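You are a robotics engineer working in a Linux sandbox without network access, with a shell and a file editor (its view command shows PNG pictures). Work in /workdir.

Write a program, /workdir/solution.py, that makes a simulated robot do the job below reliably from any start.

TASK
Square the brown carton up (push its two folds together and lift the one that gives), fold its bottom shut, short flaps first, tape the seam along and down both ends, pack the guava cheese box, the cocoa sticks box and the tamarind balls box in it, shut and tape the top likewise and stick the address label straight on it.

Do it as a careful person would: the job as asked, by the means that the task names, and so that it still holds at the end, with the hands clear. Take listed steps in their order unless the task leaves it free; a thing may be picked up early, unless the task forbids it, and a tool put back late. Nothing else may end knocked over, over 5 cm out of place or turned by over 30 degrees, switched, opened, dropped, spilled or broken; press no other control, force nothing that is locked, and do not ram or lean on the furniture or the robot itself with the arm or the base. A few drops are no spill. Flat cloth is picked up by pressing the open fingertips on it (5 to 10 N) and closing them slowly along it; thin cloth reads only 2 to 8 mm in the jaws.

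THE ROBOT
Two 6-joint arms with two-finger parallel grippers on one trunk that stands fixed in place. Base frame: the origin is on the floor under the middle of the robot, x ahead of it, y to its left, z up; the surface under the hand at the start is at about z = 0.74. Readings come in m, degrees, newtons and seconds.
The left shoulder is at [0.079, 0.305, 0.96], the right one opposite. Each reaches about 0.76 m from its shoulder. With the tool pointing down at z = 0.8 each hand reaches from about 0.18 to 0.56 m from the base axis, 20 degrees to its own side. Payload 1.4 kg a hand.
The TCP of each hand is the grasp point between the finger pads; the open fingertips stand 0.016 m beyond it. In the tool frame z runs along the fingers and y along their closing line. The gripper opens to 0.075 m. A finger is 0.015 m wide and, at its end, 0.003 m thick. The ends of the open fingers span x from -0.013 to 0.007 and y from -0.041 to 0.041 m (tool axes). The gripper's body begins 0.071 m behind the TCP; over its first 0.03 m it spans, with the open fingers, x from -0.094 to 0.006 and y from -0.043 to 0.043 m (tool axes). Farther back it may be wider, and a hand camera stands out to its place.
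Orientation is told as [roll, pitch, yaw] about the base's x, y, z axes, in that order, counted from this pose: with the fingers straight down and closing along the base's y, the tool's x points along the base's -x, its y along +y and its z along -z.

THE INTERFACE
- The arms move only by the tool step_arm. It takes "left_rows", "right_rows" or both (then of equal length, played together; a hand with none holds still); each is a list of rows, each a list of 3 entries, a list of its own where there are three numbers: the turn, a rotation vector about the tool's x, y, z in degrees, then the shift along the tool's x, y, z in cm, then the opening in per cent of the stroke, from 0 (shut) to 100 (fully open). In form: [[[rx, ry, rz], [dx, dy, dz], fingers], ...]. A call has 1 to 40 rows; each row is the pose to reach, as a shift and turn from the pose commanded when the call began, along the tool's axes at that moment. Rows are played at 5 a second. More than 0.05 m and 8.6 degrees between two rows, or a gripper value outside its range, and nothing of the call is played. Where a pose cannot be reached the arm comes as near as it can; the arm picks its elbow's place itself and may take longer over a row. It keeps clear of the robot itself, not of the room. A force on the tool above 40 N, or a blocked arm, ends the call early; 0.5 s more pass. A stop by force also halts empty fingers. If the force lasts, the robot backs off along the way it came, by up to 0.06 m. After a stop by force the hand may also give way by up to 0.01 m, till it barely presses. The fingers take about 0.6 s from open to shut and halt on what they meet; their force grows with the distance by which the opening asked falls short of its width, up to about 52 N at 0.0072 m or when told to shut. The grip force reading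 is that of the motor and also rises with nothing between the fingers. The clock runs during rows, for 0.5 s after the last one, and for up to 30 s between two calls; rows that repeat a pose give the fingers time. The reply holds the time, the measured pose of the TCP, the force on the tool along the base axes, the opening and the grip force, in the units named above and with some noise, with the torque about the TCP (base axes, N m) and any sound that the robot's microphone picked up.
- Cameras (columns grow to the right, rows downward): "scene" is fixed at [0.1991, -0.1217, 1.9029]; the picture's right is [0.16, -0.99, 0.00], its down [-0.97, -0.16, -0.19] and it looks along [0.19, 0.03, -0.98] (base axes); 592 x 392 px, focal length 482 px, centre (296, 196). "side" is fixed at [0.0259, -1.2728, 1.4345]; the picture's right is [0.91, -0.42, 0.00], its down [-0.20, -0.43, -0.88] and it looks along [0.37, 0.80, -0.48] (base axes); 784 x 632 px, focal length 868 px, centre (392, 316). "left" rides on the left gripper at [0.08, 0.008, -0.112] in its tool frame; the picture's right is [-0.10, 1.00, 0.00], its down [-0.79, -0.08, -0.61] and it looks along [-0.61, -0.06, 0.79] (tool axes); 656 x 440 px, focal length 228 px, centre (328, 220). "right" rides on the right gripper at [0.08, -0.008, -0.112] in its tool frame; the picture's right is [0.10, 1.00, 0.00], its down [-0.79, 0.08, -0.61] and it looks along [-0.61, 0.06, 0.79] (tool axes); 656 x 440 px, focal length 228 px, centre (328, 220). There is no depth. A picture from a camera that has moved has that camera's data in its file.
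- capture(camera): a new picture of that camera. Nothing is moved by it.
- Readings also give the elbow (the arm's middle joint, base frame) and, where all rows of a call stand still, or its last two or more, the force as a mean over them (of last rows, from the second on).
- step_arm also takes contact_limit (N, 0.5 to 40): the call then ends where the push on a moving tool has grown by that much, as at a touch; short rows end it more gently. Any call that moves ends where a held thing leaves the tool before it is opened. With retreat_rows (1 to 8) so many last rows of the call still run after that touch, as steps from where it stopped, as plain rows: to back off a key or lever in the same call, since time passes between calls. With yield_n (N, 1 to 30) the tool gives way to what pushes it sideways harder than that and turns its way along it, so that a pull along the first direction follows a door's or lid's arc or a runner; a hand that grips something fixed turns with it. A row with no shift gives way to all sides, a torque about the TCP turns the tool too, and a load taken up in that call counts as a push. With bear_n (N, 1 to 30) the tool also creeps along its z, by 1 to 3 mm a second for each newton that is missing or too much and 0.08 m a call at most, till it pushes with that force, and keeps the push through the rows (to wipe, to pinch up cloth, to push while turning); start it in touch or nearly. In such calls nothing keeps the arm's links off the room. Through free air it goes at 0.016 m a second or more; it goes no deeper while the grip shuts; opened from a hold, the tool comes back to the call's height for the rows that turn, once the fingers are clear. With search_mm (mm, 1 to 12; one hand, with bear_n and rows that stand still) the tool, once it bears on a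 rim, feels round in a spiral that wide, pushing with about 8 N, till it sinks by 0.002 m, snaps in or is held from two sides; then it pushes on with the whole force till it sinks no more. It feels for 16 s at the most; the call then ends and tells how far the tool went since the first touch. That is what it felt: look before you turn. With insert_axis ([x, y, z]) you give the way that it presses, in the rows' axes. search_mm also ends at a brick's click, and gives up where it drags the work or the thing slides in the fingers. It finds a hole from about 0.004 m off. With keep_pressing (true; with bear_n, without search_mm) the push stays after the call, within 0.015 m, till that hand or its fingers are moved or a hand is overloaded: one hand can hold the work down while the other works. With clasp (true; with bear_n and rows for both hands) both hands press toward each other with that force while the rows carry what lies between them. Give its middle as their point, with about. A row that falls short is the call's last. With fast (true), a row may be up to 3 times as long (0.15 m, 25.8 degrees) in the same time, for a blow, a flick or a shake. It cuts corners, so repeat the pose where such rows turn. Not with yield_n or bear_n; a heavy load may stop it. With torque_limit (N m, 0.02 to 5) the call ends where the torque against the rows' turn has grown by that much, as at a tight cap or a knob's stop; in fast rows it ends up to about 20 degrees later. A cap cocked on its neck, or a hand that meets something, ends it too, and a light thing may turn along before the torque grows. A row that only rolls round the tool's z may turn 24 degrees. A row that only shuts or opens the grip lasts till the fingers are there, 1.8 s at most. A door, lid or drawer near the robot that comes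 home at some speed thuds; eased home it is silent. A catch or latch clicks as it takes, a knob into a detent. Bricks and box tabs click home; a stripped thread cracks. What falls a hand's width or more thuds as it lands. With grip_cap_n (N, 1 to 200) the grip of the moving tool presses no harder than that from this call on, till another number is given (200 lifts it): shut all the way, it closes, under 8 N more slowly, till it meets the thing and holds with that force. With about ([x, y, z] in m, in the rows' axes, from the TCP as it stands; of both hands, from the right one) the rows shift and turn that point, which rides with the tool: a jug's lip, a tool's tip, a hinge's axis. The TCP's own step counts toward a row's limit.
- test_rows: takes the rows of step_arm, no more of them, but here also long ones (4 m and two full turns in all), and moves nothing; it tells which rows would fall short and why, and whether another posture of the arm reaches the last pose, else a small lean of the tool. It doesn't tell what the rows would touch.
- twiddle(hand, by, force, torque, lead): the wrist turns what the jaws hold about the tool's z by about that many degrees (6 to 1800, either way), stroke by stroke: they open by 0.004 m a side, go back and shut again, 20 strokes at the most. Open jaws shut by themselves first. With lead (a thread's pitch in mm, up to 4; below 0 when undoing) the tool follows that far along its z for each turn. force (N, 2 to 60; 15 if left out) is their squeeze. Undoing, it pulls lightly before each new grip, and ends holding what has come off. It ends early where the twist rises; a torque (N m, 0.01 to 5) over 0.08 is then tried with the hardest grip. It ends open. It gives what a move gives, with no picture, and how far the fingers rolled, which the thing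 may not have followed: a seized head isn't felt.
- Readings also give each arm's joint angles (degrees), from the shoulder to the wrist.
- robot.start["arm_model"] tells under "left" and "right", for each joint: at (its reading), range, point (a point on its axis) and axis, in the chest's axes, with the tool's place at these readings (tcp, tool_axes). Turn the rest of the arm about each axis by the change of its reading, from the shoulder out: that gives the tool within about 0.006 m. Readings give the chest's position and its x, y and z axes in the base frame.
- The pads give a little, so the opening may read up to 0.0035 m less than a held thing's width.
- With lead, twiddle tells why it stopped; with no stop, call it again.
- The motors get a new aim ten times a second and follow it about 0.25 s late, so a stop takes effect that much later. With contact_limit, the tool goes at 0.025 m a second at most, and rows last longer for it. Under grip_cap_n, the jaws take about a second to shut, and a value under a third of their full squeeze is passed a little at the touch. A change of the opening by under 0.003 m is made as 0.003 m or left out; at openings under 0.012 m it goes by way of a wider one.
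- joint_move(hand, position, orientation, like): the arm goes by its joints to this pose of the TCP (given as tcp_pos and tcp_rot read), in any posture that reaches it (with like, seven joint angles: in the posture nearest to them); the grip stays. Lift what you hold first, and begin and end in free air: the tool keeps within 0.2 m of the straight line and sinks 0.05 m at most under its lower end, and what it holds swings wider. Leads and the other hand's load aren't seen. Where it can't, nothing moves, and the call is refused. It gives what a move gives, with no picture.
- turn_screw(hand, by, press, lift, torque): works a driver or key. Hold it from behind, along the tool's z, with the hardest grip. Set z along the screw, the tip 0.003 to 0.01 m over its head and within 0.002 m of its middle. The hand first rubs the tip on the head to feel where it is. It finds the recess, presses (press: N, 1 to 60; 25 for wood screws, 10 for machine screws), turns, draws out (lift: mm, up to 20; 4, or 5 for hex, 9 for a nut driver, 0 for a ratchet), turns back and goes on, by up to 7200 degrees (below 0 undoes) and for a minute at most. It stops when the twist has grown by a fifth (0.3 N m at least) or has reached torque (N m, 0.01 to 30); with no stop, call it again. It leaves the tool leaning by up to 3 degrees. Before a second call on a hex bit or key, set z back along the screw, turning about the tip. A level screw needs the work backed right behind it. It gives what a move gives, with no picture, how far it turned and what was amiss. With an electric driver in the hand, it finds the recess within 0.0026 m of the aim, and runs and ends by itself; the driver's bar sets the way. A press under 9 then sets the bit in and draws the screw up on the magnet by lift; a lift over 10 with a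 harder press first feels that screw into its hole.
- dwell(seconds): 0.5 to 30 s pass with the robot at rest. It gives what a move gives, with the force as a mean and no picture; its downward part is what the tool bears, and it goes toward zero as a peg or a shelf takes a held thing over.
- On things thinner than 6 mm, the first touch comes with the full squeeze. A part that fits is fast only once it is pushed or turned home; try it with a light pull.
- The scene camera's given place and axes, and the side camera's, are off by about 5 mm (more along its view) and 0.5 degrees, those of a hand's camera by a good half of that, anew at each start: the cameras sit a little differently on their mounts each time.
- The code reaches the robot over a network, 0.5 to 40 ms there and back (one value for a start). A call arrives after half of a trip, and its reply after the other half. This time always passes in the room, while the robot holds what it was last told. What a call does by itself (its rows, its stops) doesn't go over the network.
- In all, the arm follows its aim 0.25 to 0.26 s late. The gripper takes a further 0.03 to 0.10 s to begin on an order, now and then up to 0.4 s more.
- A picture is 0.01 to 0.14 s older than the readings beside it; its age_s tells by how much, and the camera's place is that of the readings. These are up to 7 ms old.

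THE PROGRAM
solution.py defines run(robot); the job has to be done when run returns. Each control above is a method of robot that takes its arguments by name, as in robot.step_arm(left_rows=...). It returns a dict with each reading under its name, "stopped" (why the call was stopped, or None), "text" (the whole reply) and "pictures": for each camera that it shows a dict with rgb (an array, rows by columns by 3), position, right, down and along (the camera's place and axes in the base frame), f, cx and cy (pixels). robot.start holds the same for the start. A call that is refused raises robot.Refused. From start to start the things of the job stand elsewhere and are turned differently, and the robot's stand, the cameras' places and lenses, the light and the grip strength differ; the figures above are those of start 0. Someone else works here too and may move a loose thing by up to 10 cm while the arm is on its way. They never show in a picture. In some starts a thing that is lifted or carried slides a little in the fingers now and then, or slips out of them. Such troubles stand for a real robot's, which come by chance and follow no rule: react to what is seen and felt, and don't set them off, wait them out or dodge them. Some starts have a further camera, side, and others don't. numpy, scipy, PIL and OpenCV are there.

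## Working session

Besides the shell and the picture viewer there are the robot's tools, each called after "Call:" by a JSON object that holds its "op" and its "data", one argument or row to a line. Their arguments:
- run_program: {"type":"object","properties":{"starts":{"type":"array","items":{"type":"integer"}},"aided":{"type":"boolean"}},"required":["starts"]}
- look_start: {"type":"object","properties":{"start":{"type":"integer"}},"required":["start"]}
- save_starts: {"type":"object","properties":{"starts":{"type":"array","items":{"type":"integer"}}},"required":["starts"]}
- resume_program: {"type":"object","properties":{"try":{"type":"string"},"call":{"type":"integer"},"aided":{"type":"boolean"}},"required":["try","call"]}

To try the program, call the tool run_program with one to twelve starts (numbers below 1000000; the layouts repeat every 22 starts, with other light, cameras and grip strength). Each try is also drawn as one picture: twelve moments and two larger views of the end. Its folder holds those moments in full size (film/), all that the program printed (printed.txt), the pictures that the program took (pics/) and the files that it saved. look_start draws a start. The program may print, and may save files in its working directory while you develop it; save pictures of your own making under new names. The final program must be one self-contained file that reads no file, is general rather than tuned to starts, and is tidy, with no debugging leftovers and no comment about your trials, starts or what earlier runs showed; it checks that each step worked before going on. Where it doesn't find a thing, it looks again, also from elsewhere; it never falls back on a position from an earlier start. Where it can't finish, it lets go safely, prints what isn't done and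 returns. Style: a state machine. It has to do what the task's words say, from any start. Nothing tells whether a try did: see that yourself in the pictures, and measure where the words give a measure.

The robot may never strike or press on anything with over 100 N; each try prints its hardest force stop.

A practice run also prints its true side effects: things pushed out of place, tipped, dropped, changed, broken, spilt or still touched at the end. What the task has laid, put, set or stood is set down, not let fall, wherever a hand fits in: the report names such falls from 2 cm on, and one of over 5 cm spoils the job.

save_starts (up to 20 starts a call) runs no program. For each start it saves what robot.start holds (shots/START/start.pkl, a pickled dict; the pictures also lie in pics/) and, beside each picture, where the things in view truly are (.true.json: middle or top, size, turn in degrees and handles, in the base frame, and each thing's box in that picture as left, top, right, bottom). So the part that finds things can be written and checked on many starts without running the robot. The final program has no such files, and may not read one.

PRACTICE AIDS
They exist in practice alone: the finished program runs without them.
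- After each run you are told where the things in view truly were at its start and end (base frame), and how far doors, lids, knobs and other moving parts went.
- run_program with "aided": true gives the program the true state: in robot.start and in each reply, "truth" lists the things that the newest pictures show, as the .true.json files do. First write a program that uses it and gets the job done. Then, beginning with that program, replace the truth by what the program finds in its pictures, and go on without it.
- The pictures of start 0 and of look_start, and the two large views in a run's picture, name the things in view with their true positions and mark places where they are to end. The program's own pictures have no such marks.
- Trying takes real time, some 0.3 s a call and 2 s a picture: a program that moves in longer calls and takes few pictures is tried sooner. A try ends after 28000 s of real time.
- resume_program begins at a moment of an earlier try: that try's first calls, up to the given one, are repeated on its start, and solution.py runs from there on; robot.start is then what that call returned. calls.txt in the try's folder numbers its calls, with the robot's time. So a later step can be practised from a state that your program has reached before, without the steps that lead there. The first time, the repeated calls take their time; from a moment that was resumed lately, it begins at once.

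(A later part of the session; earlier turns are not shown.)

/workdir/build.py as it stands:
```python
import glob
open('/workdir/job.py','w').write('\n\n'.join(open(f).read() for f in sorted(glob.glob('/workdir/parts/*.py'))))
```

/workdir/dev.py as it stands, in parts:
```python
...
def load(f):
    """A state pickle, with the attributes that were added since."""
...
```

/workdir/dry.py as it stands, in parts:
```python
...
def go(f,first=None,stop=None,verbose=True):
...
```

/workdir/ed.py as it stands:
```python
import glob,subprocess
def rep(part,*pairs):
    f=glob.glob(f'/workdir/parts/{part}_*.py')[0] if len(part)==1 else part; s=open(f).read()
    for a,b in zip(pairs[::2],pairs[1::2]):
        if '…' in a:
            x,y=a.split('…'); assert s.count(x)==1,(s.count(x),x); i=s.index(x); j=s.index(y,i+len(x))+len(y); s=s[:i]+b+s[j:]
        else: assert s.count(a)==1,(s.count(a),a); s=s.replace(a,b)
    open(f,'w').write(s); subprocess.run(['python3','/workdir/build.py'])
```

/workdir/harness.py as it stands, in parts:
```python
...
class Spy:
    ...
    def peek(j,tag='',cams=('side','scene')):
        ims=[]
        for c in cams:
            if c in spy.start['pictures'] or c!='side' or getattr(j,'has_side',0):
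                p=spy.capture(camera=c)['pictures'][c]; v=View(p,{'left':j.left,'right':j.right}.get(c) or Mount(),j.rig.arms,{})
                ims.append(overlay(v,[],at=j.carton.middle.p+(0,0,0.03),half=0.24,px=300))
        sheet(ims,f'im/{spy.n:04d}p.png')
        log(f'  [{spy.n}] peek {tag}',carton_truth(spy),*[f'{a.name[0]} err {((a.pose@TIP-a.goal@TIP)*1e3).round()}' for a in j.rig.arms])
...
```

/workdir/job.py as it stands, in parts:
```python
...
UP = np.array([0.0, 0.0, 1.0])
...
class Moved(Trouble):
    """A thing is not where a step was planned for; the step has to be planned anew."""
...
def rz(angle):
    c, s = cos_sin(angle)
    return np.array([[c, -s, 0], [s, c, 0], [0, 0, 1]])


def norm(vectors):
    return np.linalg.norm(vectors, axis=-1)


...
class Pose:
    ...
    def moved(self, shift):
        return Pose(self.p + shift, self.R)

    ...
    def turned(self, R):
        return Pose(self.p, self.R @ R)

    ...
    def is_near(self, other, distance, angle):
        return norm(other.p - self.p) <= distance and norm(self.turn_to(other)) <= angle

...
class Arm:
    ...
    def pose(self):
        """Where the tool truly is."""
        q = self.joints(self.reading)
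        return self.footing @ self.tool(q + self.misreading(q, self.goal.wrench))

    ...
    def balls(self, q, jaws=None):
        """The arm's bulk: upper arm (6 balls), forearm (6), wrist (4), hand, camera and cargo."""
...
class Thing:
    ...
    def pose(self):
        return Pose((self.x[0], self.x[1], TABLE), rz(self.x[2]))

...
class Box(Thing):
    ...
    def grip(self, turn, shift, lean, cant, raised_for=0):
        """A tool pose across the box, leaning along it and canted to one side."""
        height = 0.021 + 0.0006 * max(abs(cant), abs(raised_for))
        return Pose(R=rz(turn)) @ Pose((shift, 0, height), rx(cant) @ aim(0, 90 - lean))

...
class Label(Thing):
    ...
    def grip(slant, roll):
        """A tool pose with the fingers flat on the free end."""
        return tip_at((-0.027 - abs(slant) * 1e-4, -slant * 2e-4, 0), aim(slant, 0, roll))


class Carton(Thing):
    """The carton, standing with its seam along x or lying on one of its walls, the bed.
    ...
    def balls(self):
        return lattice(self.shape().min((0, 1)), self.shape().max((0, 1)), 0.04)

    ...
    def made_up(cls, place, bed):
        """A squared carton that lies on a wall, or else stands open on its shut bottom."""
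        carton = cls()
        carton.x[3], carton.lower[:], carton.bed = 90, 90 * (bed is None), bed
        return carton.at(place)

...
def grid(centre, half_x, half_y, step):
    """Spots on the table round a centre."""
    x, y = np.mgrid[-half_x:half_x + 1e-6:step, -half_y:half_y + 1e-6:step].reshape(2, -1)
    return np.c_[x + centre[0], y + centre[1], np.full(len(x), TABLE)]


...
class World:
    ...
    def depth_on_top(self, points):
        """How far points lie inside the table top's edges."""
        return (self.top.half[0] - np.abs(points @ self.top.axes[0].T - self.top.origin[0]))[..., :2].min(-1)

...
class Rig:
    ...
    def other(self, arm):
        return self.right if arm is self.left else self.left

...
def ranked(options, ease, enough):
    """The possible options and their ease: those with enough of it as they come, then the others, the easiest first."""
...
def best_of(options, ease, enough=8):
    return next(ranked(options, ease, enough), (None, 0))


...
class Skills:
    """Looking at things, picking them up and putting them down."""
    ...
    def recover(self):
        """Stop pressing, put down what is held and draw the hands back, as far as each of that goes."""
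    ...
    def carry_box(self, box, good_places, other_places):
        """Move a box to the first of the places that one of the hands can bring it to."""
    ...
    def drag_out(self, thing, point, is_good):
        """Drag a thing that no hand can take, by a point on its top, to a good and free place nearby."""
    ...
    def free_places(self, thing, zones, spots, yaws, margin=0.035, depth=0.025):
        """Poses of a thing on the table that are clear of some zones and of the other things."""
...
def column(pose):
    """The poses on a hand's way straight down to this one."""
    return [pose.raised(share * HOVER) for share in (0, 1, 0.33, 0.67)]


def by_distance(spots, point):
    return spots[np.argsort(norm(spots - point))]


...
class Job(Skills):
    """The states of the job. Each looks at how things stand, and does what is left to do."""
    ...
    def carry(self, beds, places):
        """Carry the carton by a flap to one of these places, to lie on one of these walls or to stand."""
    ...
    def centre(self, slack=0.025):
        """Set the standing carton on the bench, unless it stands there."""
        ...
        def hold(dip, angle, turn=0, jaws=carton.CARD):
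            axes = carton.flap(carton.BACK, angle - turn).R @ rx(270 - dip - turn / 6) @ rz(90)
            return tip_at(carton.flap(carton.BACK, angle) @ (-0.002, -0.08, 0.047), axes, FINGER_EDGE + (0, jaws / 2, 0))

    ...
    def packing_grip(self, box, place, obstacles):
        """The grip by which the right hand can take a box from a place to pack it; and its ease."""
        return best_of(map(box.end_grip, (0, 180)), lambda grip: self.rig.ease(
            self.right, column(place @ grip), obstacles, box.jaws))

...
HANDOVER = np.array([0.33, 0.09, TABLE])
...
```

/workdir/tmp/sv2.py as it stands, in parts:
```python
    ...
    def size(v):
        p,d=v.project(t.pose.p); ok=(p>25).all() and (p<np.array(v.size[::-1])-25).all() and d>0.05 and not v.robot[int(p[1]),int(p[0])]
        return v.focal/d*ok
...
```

View /workdir/tmp/a.png

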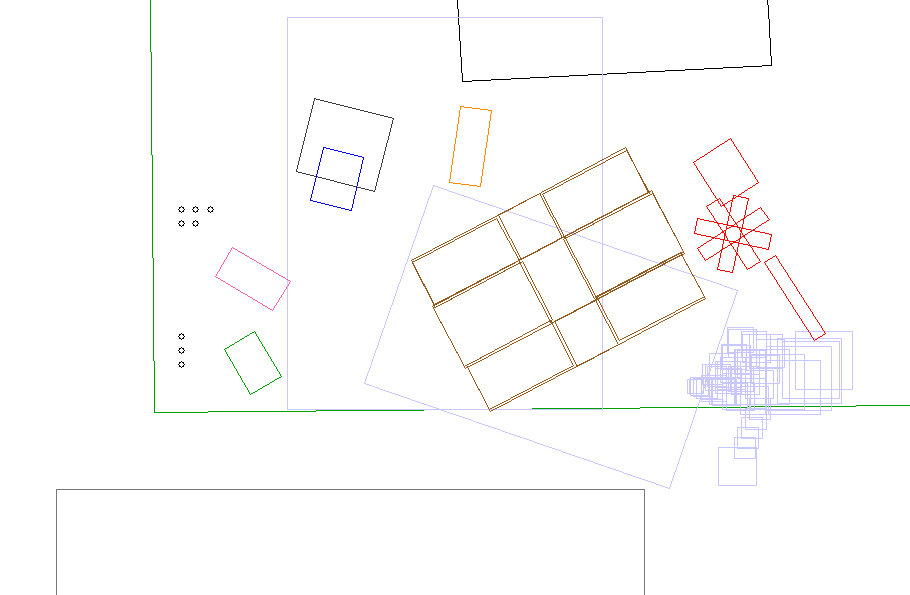

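```bash
cd /workdir && cat > _t.py <<'E'
from ed import rep
rep('g','''    def carry_box(self, box, good_places, other_places):…        place, (arm, grip, seated, _) = way
''','''    def carry_box(self, box, *choices):
        """Move a box to a place that one of the hands can bring it to, from the first of the choices that has one."""
        rig, obstacles = self.rig, self.world.obstacles(but=[box])

        def ease(arm, pose):
            return rig.ease(arm, column(pose), obstacles, box.jaws)

        def holds_at(place):
            return ranked(((arm, box.grip(turn, shift, lean, cant), box.grip(turn, shift, lean, 0, cant))
                           for cant in (0, 10, -10) for shift in (0, 0.02, -0.02) for lean in (0, 15, -15, 30, -30, 45)
                           for turn in (0, 180) for arm in rig.arms), lambda hold: ease(hold[0], place @ hold[1]), 8)

        def way_ease(way):
            place, ((arm, _, seated), margin) = way
            return min(margin, ease(arm, place @ seated))

        holds = list(itertools.islice(holds_at(box.pose), 16))
        ways = (best_of(itertools.product(places, holds), way_ease, min(8, holds[0][1]))[0] for places in choices if holds)
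        way = next(filter(None, ways), None)
        if not way:
            self.drag_out(box, box.size[2] * UP, lambda place: any(margin >= 8 for _, margin in holds_at(place))
                          and self.world.depth_on_top(place @ box.balls[:, :3]).min() > 0.075)
        place, ((arm, grip, seated), _) = way
''')
rep('h','''        """Move a box to a free place; if it can be done, to one well inside the table from which it can be packed."""…sorted(places, key=risk))
''','''        """Move a box to a free place; if it can be done, to one well inside the table from which it can be packed.

        A hand that reaches none leaves the box halfway for the other.
        """
        standing = self.carton if self.carton.bed is None else Carton.made_up(self.bench, None)
        obstacles = self.world.obstacles([box, self.carton], also=[standing])
        spots, yaws = by_distance(grid((0.35, 0.0), 0.2, 0.46, 0.02), HANDOVER), range(-90, 270, 30)
        places = list(self.free_places(box, zones, spots, yaws))
        handy = (place for place in places if self.packing_grip(box, place, obstacles)[1] >= 8)
        tight = self.free_places(box, zones, spots, yaws, margin=0.022, depth=0.018)
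        halfway = self.free_places(box, [self.world.leaflet], spots[norm(spots - box.pose.p) > 0.1], yaws, depth=0.04)

        def risk(place):
            return np.digitize(self.world.depth_on_top(place @ box.parts).min(), (0.04, 0.03, 0.02))

        self.carry_box(box, sorted(itertools.islice(handy, 300), key=risk), sorted(places, key=risk), tight, halfway)
''','''        for box in sorted(self.world.boxes, key=lambda box: box.x[0]):''','''        for box in 2 * sorted(self.world.boxes, key=lambda box: box.x[0]):''')
E
python3 _t.py; cat > _t.py <<'E'
from dev import *
import dry
pd=Skills.put_down
Skills.put_down=lambda s,a,p:(print(a.name,a.load.name,a.load.x,'->',p.p,p.yaw),pd(s,a,p))
dry.go('runs/147_start110/st/47.pkl','make room','fold the top shut',True)
E
python3 _t.py
```

```text
left tamarind balls box [ 0.324 -0.052 12.843] -> [0.33 0.14 0.74] 29.999999999999996
left guava cheese box [ 0.466 -0.021 88.257] -> [0.43 0.16 0.74] 119.99999999999999
right cocoa sticks box [ 0.634 -0.157 -7.923] -> [0.55 0.16 0.74] 59.99999999999999
right tape gun [ 0.428 -0.634 32.83 ] -> [ 0.428 -0.634  0.74 ] 32.830410661492365
left guava cheese box [  0.43   0.16 120.  ] -> [0.35 0.08 0.74] 59.99999999999999
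left cocoa sticks box [ 0.55  0.16 60.  ] -> [0.35 0.08 0.74] -120.00000000000004
47
0.43,-0.11,-90
0.39,-0.24,-109
666s
b
b
b
slide_gun
8cm,0
b
b
  make room: cpu 4 sim 82
  slide the flat carton into reach: cpu 1 sim 69
  square the carton up: cpu 0 sim 56
  stand it on its top: cpu 1 sim 27
  fold the bottom shut: cpu 1 sim 75
  tape the bottom: cpu 6 sim 114
  put the tape gun down: cpu 0 sim 13
  lay the carton on its end: cpu 49 sim 57
  stand it on its bottom: cpu 1 sim 31
  pack the first box: cpu 1 sim 28
  pack the second box: cpu 2 sim 56
  pack the third box: cpu 3 sim 60
  ('approach:1356', 'right slack') -0.5
  ('gives:2046', 'r ball43 x0.3') -2.9
  ('swing:2040', 'r ball43 x0.3') -2.9
```

```bash
cd /workdir && sed -i "s#st/47.pkl','make room','fold the top shut'#st/105.pkl','make room','square the carton up'#" _t.py && python3 _t.py | head -12; ./R 147_start109 433 '' 'pack the first box'
```

```text
right cocoa sticks box [ 0.64  -0.172 -8.305] -> [0.37 0.24 0.74] 29.999999999999996
05
0.43,-0.11,-90
0.39,-0.24,-109
105s
b
slide_gun
8cm,0
  make room: cpu 3 sim 36
  slide the flat carton into reach: cpu 1 sim 69
/workdir/runs/147_start109/st/433.pkl
```

Call:
{"op": "resume_program", "data": {
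  "try": "147_start109",
  "call": 433,
  "aided": true
}}

```text
start 109: the program ran to its end; ended at 848 s after 93 calls; force stops 0; side effects: none; picture: runs/153_start109/film.png
truly, at the start (base frame, m): brown carton middle [0.459, -0.255, 0.742], turned -124.0 degrees; guava cheese box middle [0.38, 0.028, 0.756], turned 83.0 degrees; brown carton inside top [0.423, -0.23, 0.813], turned -124.0 degrees; cocoa sticks box middle [0.522, -0.036, 0.758], turned 163.0 degrees; tamarind balls box middle [0.335, 0.164, 0.759], turned -99.0 degrees; address label middle [0.487, 0.126, 0.815], turned -76.0 degrees; brown carton front bottom flap middle [0.388, -0.207, 0.742], turned to 0.0 degrees (shut 90.0, open 0.0); brown carton left bottom flap middle [0.411, -0.18, 0.748], turned to 0.0 degrees (shut 90.0, open 0.0); brown carton back bottom flap middle [0.309, -0.322, 0.751], turned to 0.0 degrees (shut 90.0, open 0.0); brown carton right bottom flap middle [0.292, -0.353, 0.744], turned to -0.0 degrees (shut 90.0, open 0.0); brown carton left wall middle [0.479, -0.226, 0.748], turned to 2.0 degrees (shut 90.0, open 0.0); brown carton back wall middle [0.38, -0.371, 0.751], turned to 178.0 degrees (shut 90.0, open 0.0); brown carton right wall middle [0.36, -0.4, 0.744], turned to 2.0 degrees (shut 90.0, open 0.0); brown carton left top flap middle [0.547, -0.273, 0.748], turned to 0.0 degrees (shut 90.0, open 0.0); brown carton front top flap middle [0.531, -0.304, 0.742], turned to 0.0 degrees (shut 90.0, open 0.0); brown carton back top flap middle [0.451, -0.42, 0.751], turned to 0.0 degrees (shut 90.0, open 0.0)
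truly, at the end (base frame, m): brown carton middle [0.364, -0.11, 0.792], turned 90.0 degrees; guava cheese box middle [0.396, 0.259, 0.756], turned -180.0 degrees; brown carton inside top [0.436, -0.109, 0.748], turned 90.0 degrees; cocoa sticks box middle [0.537, 0.28, 0.758], turned -180.0 degrees; tamarind balls box middle [0.335, 0.164, 0.759], turned -99.0 degrees; address label middle [0.487, 0.126, 0.815], turned -76.0 degrees; brown carton left top flap middle [0.437, -0.215, 0.875], turned to 1.3 degrees (shut 90.0, open 0.0); brown carton front top flap middle [0.363, -0.11, 0.879], turned to -1.3 degrees (shut 90.0, open 0.0); brown carton right top flap middle [0.435, -0.008, 0.874], turned to 8.5 degrees (shut 90.0, open 0.0); brown carton back top flap middle [0.508, -0.109, 0.879], turned to -0.8 degrees (shut 90.0, open 0.0); brown carton left wall middle [0.437, -0.216, 0.792], turned to 89.9 degrees (shut 90.0, open 0.0); brown carton right wall middle [0.435, -0.002, 0.792], turned to 89.9 degrees (shut 90.0, open 0.0); brown carton left bottom flap middle [0.436, -0.18, 0.746], turned to 89.8 degrees (shut 90.0, open 0.0); brown carton back wall middle [0.508, -0.109, 0.792], turned to 90.1 degrees (shut 90.0, open 0.0); brown carton front bottom flap middle [0.4, -0.11, 0.742], turned to 90.2 degrees (shut 90.0, open 0.0); brown carton right bottom flap middle [0.435, -0.038, 0.746], turned to 89.8 degrees (shut 90.0, open 0.0)
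truly, parts that move: brown carton front bottom flap turns from 90 (shut) to 0 (open) degrees: 0 at the start, 0 to 90.4 on the way, 90.2 at the end; brown carton left bottom flap turns from 90 (shut) to 0 (open) degrees: 0 at the start, 0 to 96.7 on the way, 89.8 at the end; brown carton back bottom flap turns from 90 (shut) to 0 (open) degrees: 0 at the start, -3 to 90.3 on the way, 90.2 at the end; brown carton right bottom flap turns from 90 (shut) to 0 (open) degrees: -0 at the start, -0 to 101.1 on the way, 89.8 at the end; brown carton left wall turns from 90 (shut) to 0 (open) degrees: 2 at the start, 2 to 135 on the way, 89.9 at the end; brown carton back wall turns from 90 (shut) to 0 (open) degrees: 178 at the start, 45 to 178 on the way, 90.1 at the end; brown carton right wall turns from 90 (shut) to 0 (open) degrees: 2 at the start, 2 to 135 on the way, 89.9 at the end; brown carton left top flap turns from 90 (shut) to 0 (open) degrees: 0 at the start, 0 to 2.6 on the way, 1.3 at the end
```

```bash
cd /workdir; N=50 W=170 ./G
```

```text
== runs/153_start109
[433] t=672 lay the carton on its end
 [437] tape .73 [.439 -.416] 120.2 | [.446 -.414 120]
 [450] tape .78 [.32 -.581] 145.1 | [.328 -.577 145]
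 again: the tape gun has been slid aside
[450] t=689 lay the carton on its end
 [459] brown .75 [.423 -.047] -81.4 | [.431 -.049 .861] -81.0 w89.8 b 90 90 90 90 top 0 _ 1 _
 [469] brown .86 [.434 -.109] -92.1 | [.442 -.111 .861] -92.0 w89.8 b 90 90 90 90 top 0 -1 1 _
 shape .89 [.434 -.111] -92 90 90 87 90 88 -4 -0 1 -1
 [474] brown .71 [.435 -.111] -91.8 | [.442 -.111 .862] -92.0 w_ b 90 90 90 90 top 0 -1 1 1
 [506] brown .83 [.387 -.123] 152.0 | [.394 -.124 .849] 153.0 w89.9 b 90 90 90 90 top _ -1 9 1
 shape .90 [.387 -.124] 153 90 -2 1 8 -2 90 86 90 85
[506] t=812 stand it on its bottom
 [512] brown .94 [.385 -.124] 152.4 | [.394 -.124 .849] 153.0 w_ b _ 90 90 90 top 1 -1 9 1
 [526] brown .80 [.428 -.108] -90.0 | [.436 -.109 .792] 90.0 w89.9 b 90 90 90 _ top 1 -1 8 -1
 shape .87 [.429 -.108] -90 91 11 -1 2 1 90 85 90 86
[526] t=848 end, real 246 cpu 32
```

```bash
cd /workdir && cat > exp.py <<'E'
from dev import *
def run(j,log,save):
    home=j.bench; Job.keep_clear=lambda s:None
    for d in ((0.08,0.05,15),(0,0,0),(-0.06,0.07,-18),(0,0,0),(0.06,-0.07,-10),(0,0,0)):
        j.bench=home.moved((d[0],d[1],0)).turned(rz(d[2])); log('goal',j.bench.p,j.bench.yaw)
        try: j.centre()
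        except Trouble as e: log('TROUBLE',e); j.peek('',('side','scene','left','right')); j.recover()
E
EXP=1 ./R 147_start102 606
```

```text
/workdir/runs/147_start102/st/606.pkl
```

Call:
{"op": "resume_program", "data": {
  "try": "147_start102",
  "call": 606,
  "aided": true
}}

```text
start 102: the program ran to its end; ended at 1131 s after 105 calls; force stops 0; side effects: none; picture: runs/154_start102/film.png
truly, at the start (base frame, m): brown carton middle [0.297, -0.304, 0.742], turned 4.0 degrees; guava cheese box middle [0.352, 0.073, 0.756], turned 157.0 degrees; brown carton inside top [0.3, -0.349, 0.813], turned 4.0 degrees; cocoa sticks box middle [0.397, -0.093, 0.758], turned 106.0 degrees; tamarind balls box middle [0.266, -0.063, 0.759], turned -131.0 degrees; address label middle [0.539, -0.002, 0.815], turned -53.0 degrees; brown carton left wall middle [0.262, -0.307, 0.748], turned to 2.0 degrees (shut 90.0, open 0.0); brown carton left top flap middle [0.256, -0.224, 0.748], turned to 0.0 degrees (shut 90.0, open 0.0); brown carton front top flap middle [0.291, -0.218, 0.742], turned to 0.0 degrees (shut 90.0, open 0.0); brown carton left bottom flap middle [0.267, -0.389, 0.748], turned to 0.0 degrees (shut 90.0, open 0.0); brown carton front bottom flap middle [0.303, -0.39, 0.742], turned to 0.0 degrees (shut 90.0, open 0.0); brown carton back wall middle [0.436, -0.295, 0.751], turned to 178.0 degrees (shut 90.0, open 0.0); brown carton back top flap middle [0.43, -0.209, 0.751], turned to 0.0 degrees (shut 90.0, open 0.0); brown carton back bottom flap middle [0.442, -0.381, 0.751], turned to 0.0 degrees (shut 90.0, open 0.0); brown carton right top flap middle [0.466, -0.21, 0.744], turned to -0.0 degrees (shut 90.0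, open 0.0); brown carton right bottom flap middle [0.477, -0.375, 0.744], turned to -0.0 degrees (shut 90.0, open 0.0)
truly, at the end (base frame, m): brown carton middle [0.343, -0.181, 0.792], turned 90.0 degrees; guava cheese box middle [0.4, -0.236, 0.763], turned 177.0 degrees; cocoa sticks box middle [0.412, -0.177, 0.762], turned -3.0 degrees; address label middle [0.499, 0.016, 0.785], turned -53.0 degrees; brown carton right top flap middle [0.415, -0.109, 0.842], turned to 85.5 degrees (shut 90.0, open 0.0); brown carton front top flap middle [0.366, -0.181, 0.871], turned to 38.5 degrees (shut 90.0, open 0.0); brown carton left top flap middle [0.415, -0.252, 0.842], turned to 85.5 degrees (shut 90.0, open 0.0); brown carton back top flap middle [0.465, -0.181, 0.871], turned to 38.7 degrees (shut 90.0, open 0.0); brown carton right wall middle [0.416, -0.074, 0.792], turned to 89.9 degrees (shut 90.0, open 0.0); brown carton left wall middle [0.415, -0.288, 0.792], turned to 89.9 degrees (shut 90.0, open 0.0); brown carton back wall middle [0.487, -0.181, 0.792], turned to 90.1 degrees (shut 90.0, open 0.0); brown carton front bottom flap middle [0.379, -0.181, 0.742], turned to 90.0 degrees (shut 90.0, open 0.0); brown carton left bottom flap middle [0.415, -0.252, 0.745], turned to 89.7 degrees (shut 90.0, open 0.0); brown carton back bottom flap middle [0.452, -0.181, 0.742], turned to 90.0 degrees (shut 90.0, open 0.0); label feeder middle [0.57, 0.021, 0.777], turned -53.0 degrees
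truly, parts that move: brown carton left wall turns from 90 (shut) to 0 (open) degrees: 2 at the start, 2 to 89.9 on the way, 89.9 at the end; brown carton left top flap turns from 90 (shut) to 0 (open) degrees: 0 at the start, 0 to 86.7 on the way, 85.5 at the end; brown carton front top flap turns from 90 (shut) to 0 (open) degrees: 0 at the start, 0 to 48.5 on the way, 38.5 at the end; brown carton left bottom flap turns from 90 (shut) to 0 (open) degrees: 0 at the start, 0 to 89.7 on the way, 89.7 at the end; brown carton front bottom flap turns from 90 (shut) to 0 (open) degrees: 0 at the start, 0 to 90 on the way, 90 at the end; brown carton back wall turns from 90 (shut) to 0 (open) degrees: 178 at the start, 90.1 to 178 on the way, 90.1 at the end; brown carton back top flap turns from 90 (shut) to 0 (open) degrees: 0 at the start, 0 to 44.9 on the way, 38.7 at the end; brown carton back bottom flap turns from 90 (shut) to 0 (open) degrees: 0 at the start, 0 to 90 on the way, 90 at the end
```

```bash
cd /workdir; N=50 W=150 ./G
```

```text
== runs/154_start102
goal [.495 -.13 .74] -75.0
 [613] brown .80 [.422 -.181] -89.7 | [.417 -.179 .792] 90.0 w89.8 b 90 90 90 90 top 87 48 86 43
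 [623] brown .86 [.489 -.125] -66.3 | [.484 -.124 .792] 114.0 w89.8 b 90 90 90 90 top 86 39 86 41
 shape .92 [.489 -.125] -66 91 88 39 88 40 89 88 90 90
goal [.415 -.18 .74] -90.0
 [630] brown .82 [.49 -.125] -65.8 | [.484 -.124 .792] 114.0 w89.8 b 90 90 90 90 top 86 39 86 41
 [641] brown .95 [.428 -.172] -87.8 | [.425 -.17 .792] 92.0 w89.8 b 90 90 90 90 top 85 37 86 39
 shape .95 [.428 -.173] -88 92 88 37 88 40 89 87 89 90
goal [.355 -.11 .74] -108.0
 [648] brown .72 [.429 -.173] -87.2 | [.425 -.17 .792] 92.0 w89.8 b 90 90 90 90 top 85 37 86 39
 [659] brown .92 [.361 -.11] -111.4 | [.358 -.108 .792] 69.0 w89.8 b 90 90 90 90 top 85 37 86 39
 shape .90 [.362 -.108] -111 90 88 37 88 39 89 86 89 90
goal [.415 -.18 .74] -90.0
 [666] brown .80 [.362 -.107] -111.6 | [.358 -.108 .792] 69.0 w89.8 b 90 90 90 90 top 85 37 86 39
 [677] brown .96 [.415 -.176] -89.9 | [.411 -.176 .792] 91.0 w89.8 b 90 90 90 90 top 86 38 86 39
 shape .97 [.416 -.177] -89 91 88 38 88 39 89 87 89 90
goal [.475 -.25 .74] -100.0
 [684] brown .83 [.418 -.176] -89.2 | [.411 -.176 .792] 91.0 w89.8 b 90 90 90 90 top 86 38 86 39
 [694] brown .93 [.462 -.243] -104.9 | [.458 -.243 .792] 75.0 w89.8 b _ 90 90 90 top 86 38 86 39
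 shape .92 [.463 -.242] -105 90 88 39 88 40 89 86 89 90
goal [.415 -.18 .74] -90.0
 [701] brown .81 [.463 -.242] -104.5 | [.458 -.243 .792] 75.0 w89.8 b 90 90 90 90 top 86 38 86 39
 [711] brown .95 [.42 -.181] -90.0 | [.415 -.181 .792] 90.0 w89.9 b 90 90 90 90 top 86 38 86 39
 shape .96 [.42 -.181] -90 90 88 40 88 41 89 87 89 90
```

```bash
cd /workdir && cat > _t.py <<'E'
from ed import rep
rep('h','''            self.carry([None], [self.bench, self.bench.turned(rz(180))])
''','''            self.carry([None], [self.bench, self.bench.turned(rz(180))])
        if not carton.pose.is_near(self.bench, 0.025, 6):
            raise Moved('the carton is not on the bench yet')
''')
E
python3 _t.py; echo '{"fails":5}' > cfg.json; awk 'length>125' job.py; python3 -m pyflakes job.py 2>&1 | head
```

```text
        return best_of(itertools.product(places, (0.025, 0.06), hauls[:80]), ease, min([8] + [haul.ease for haul in hauls[:1]]))
python3.13: No module named pyflakes
```

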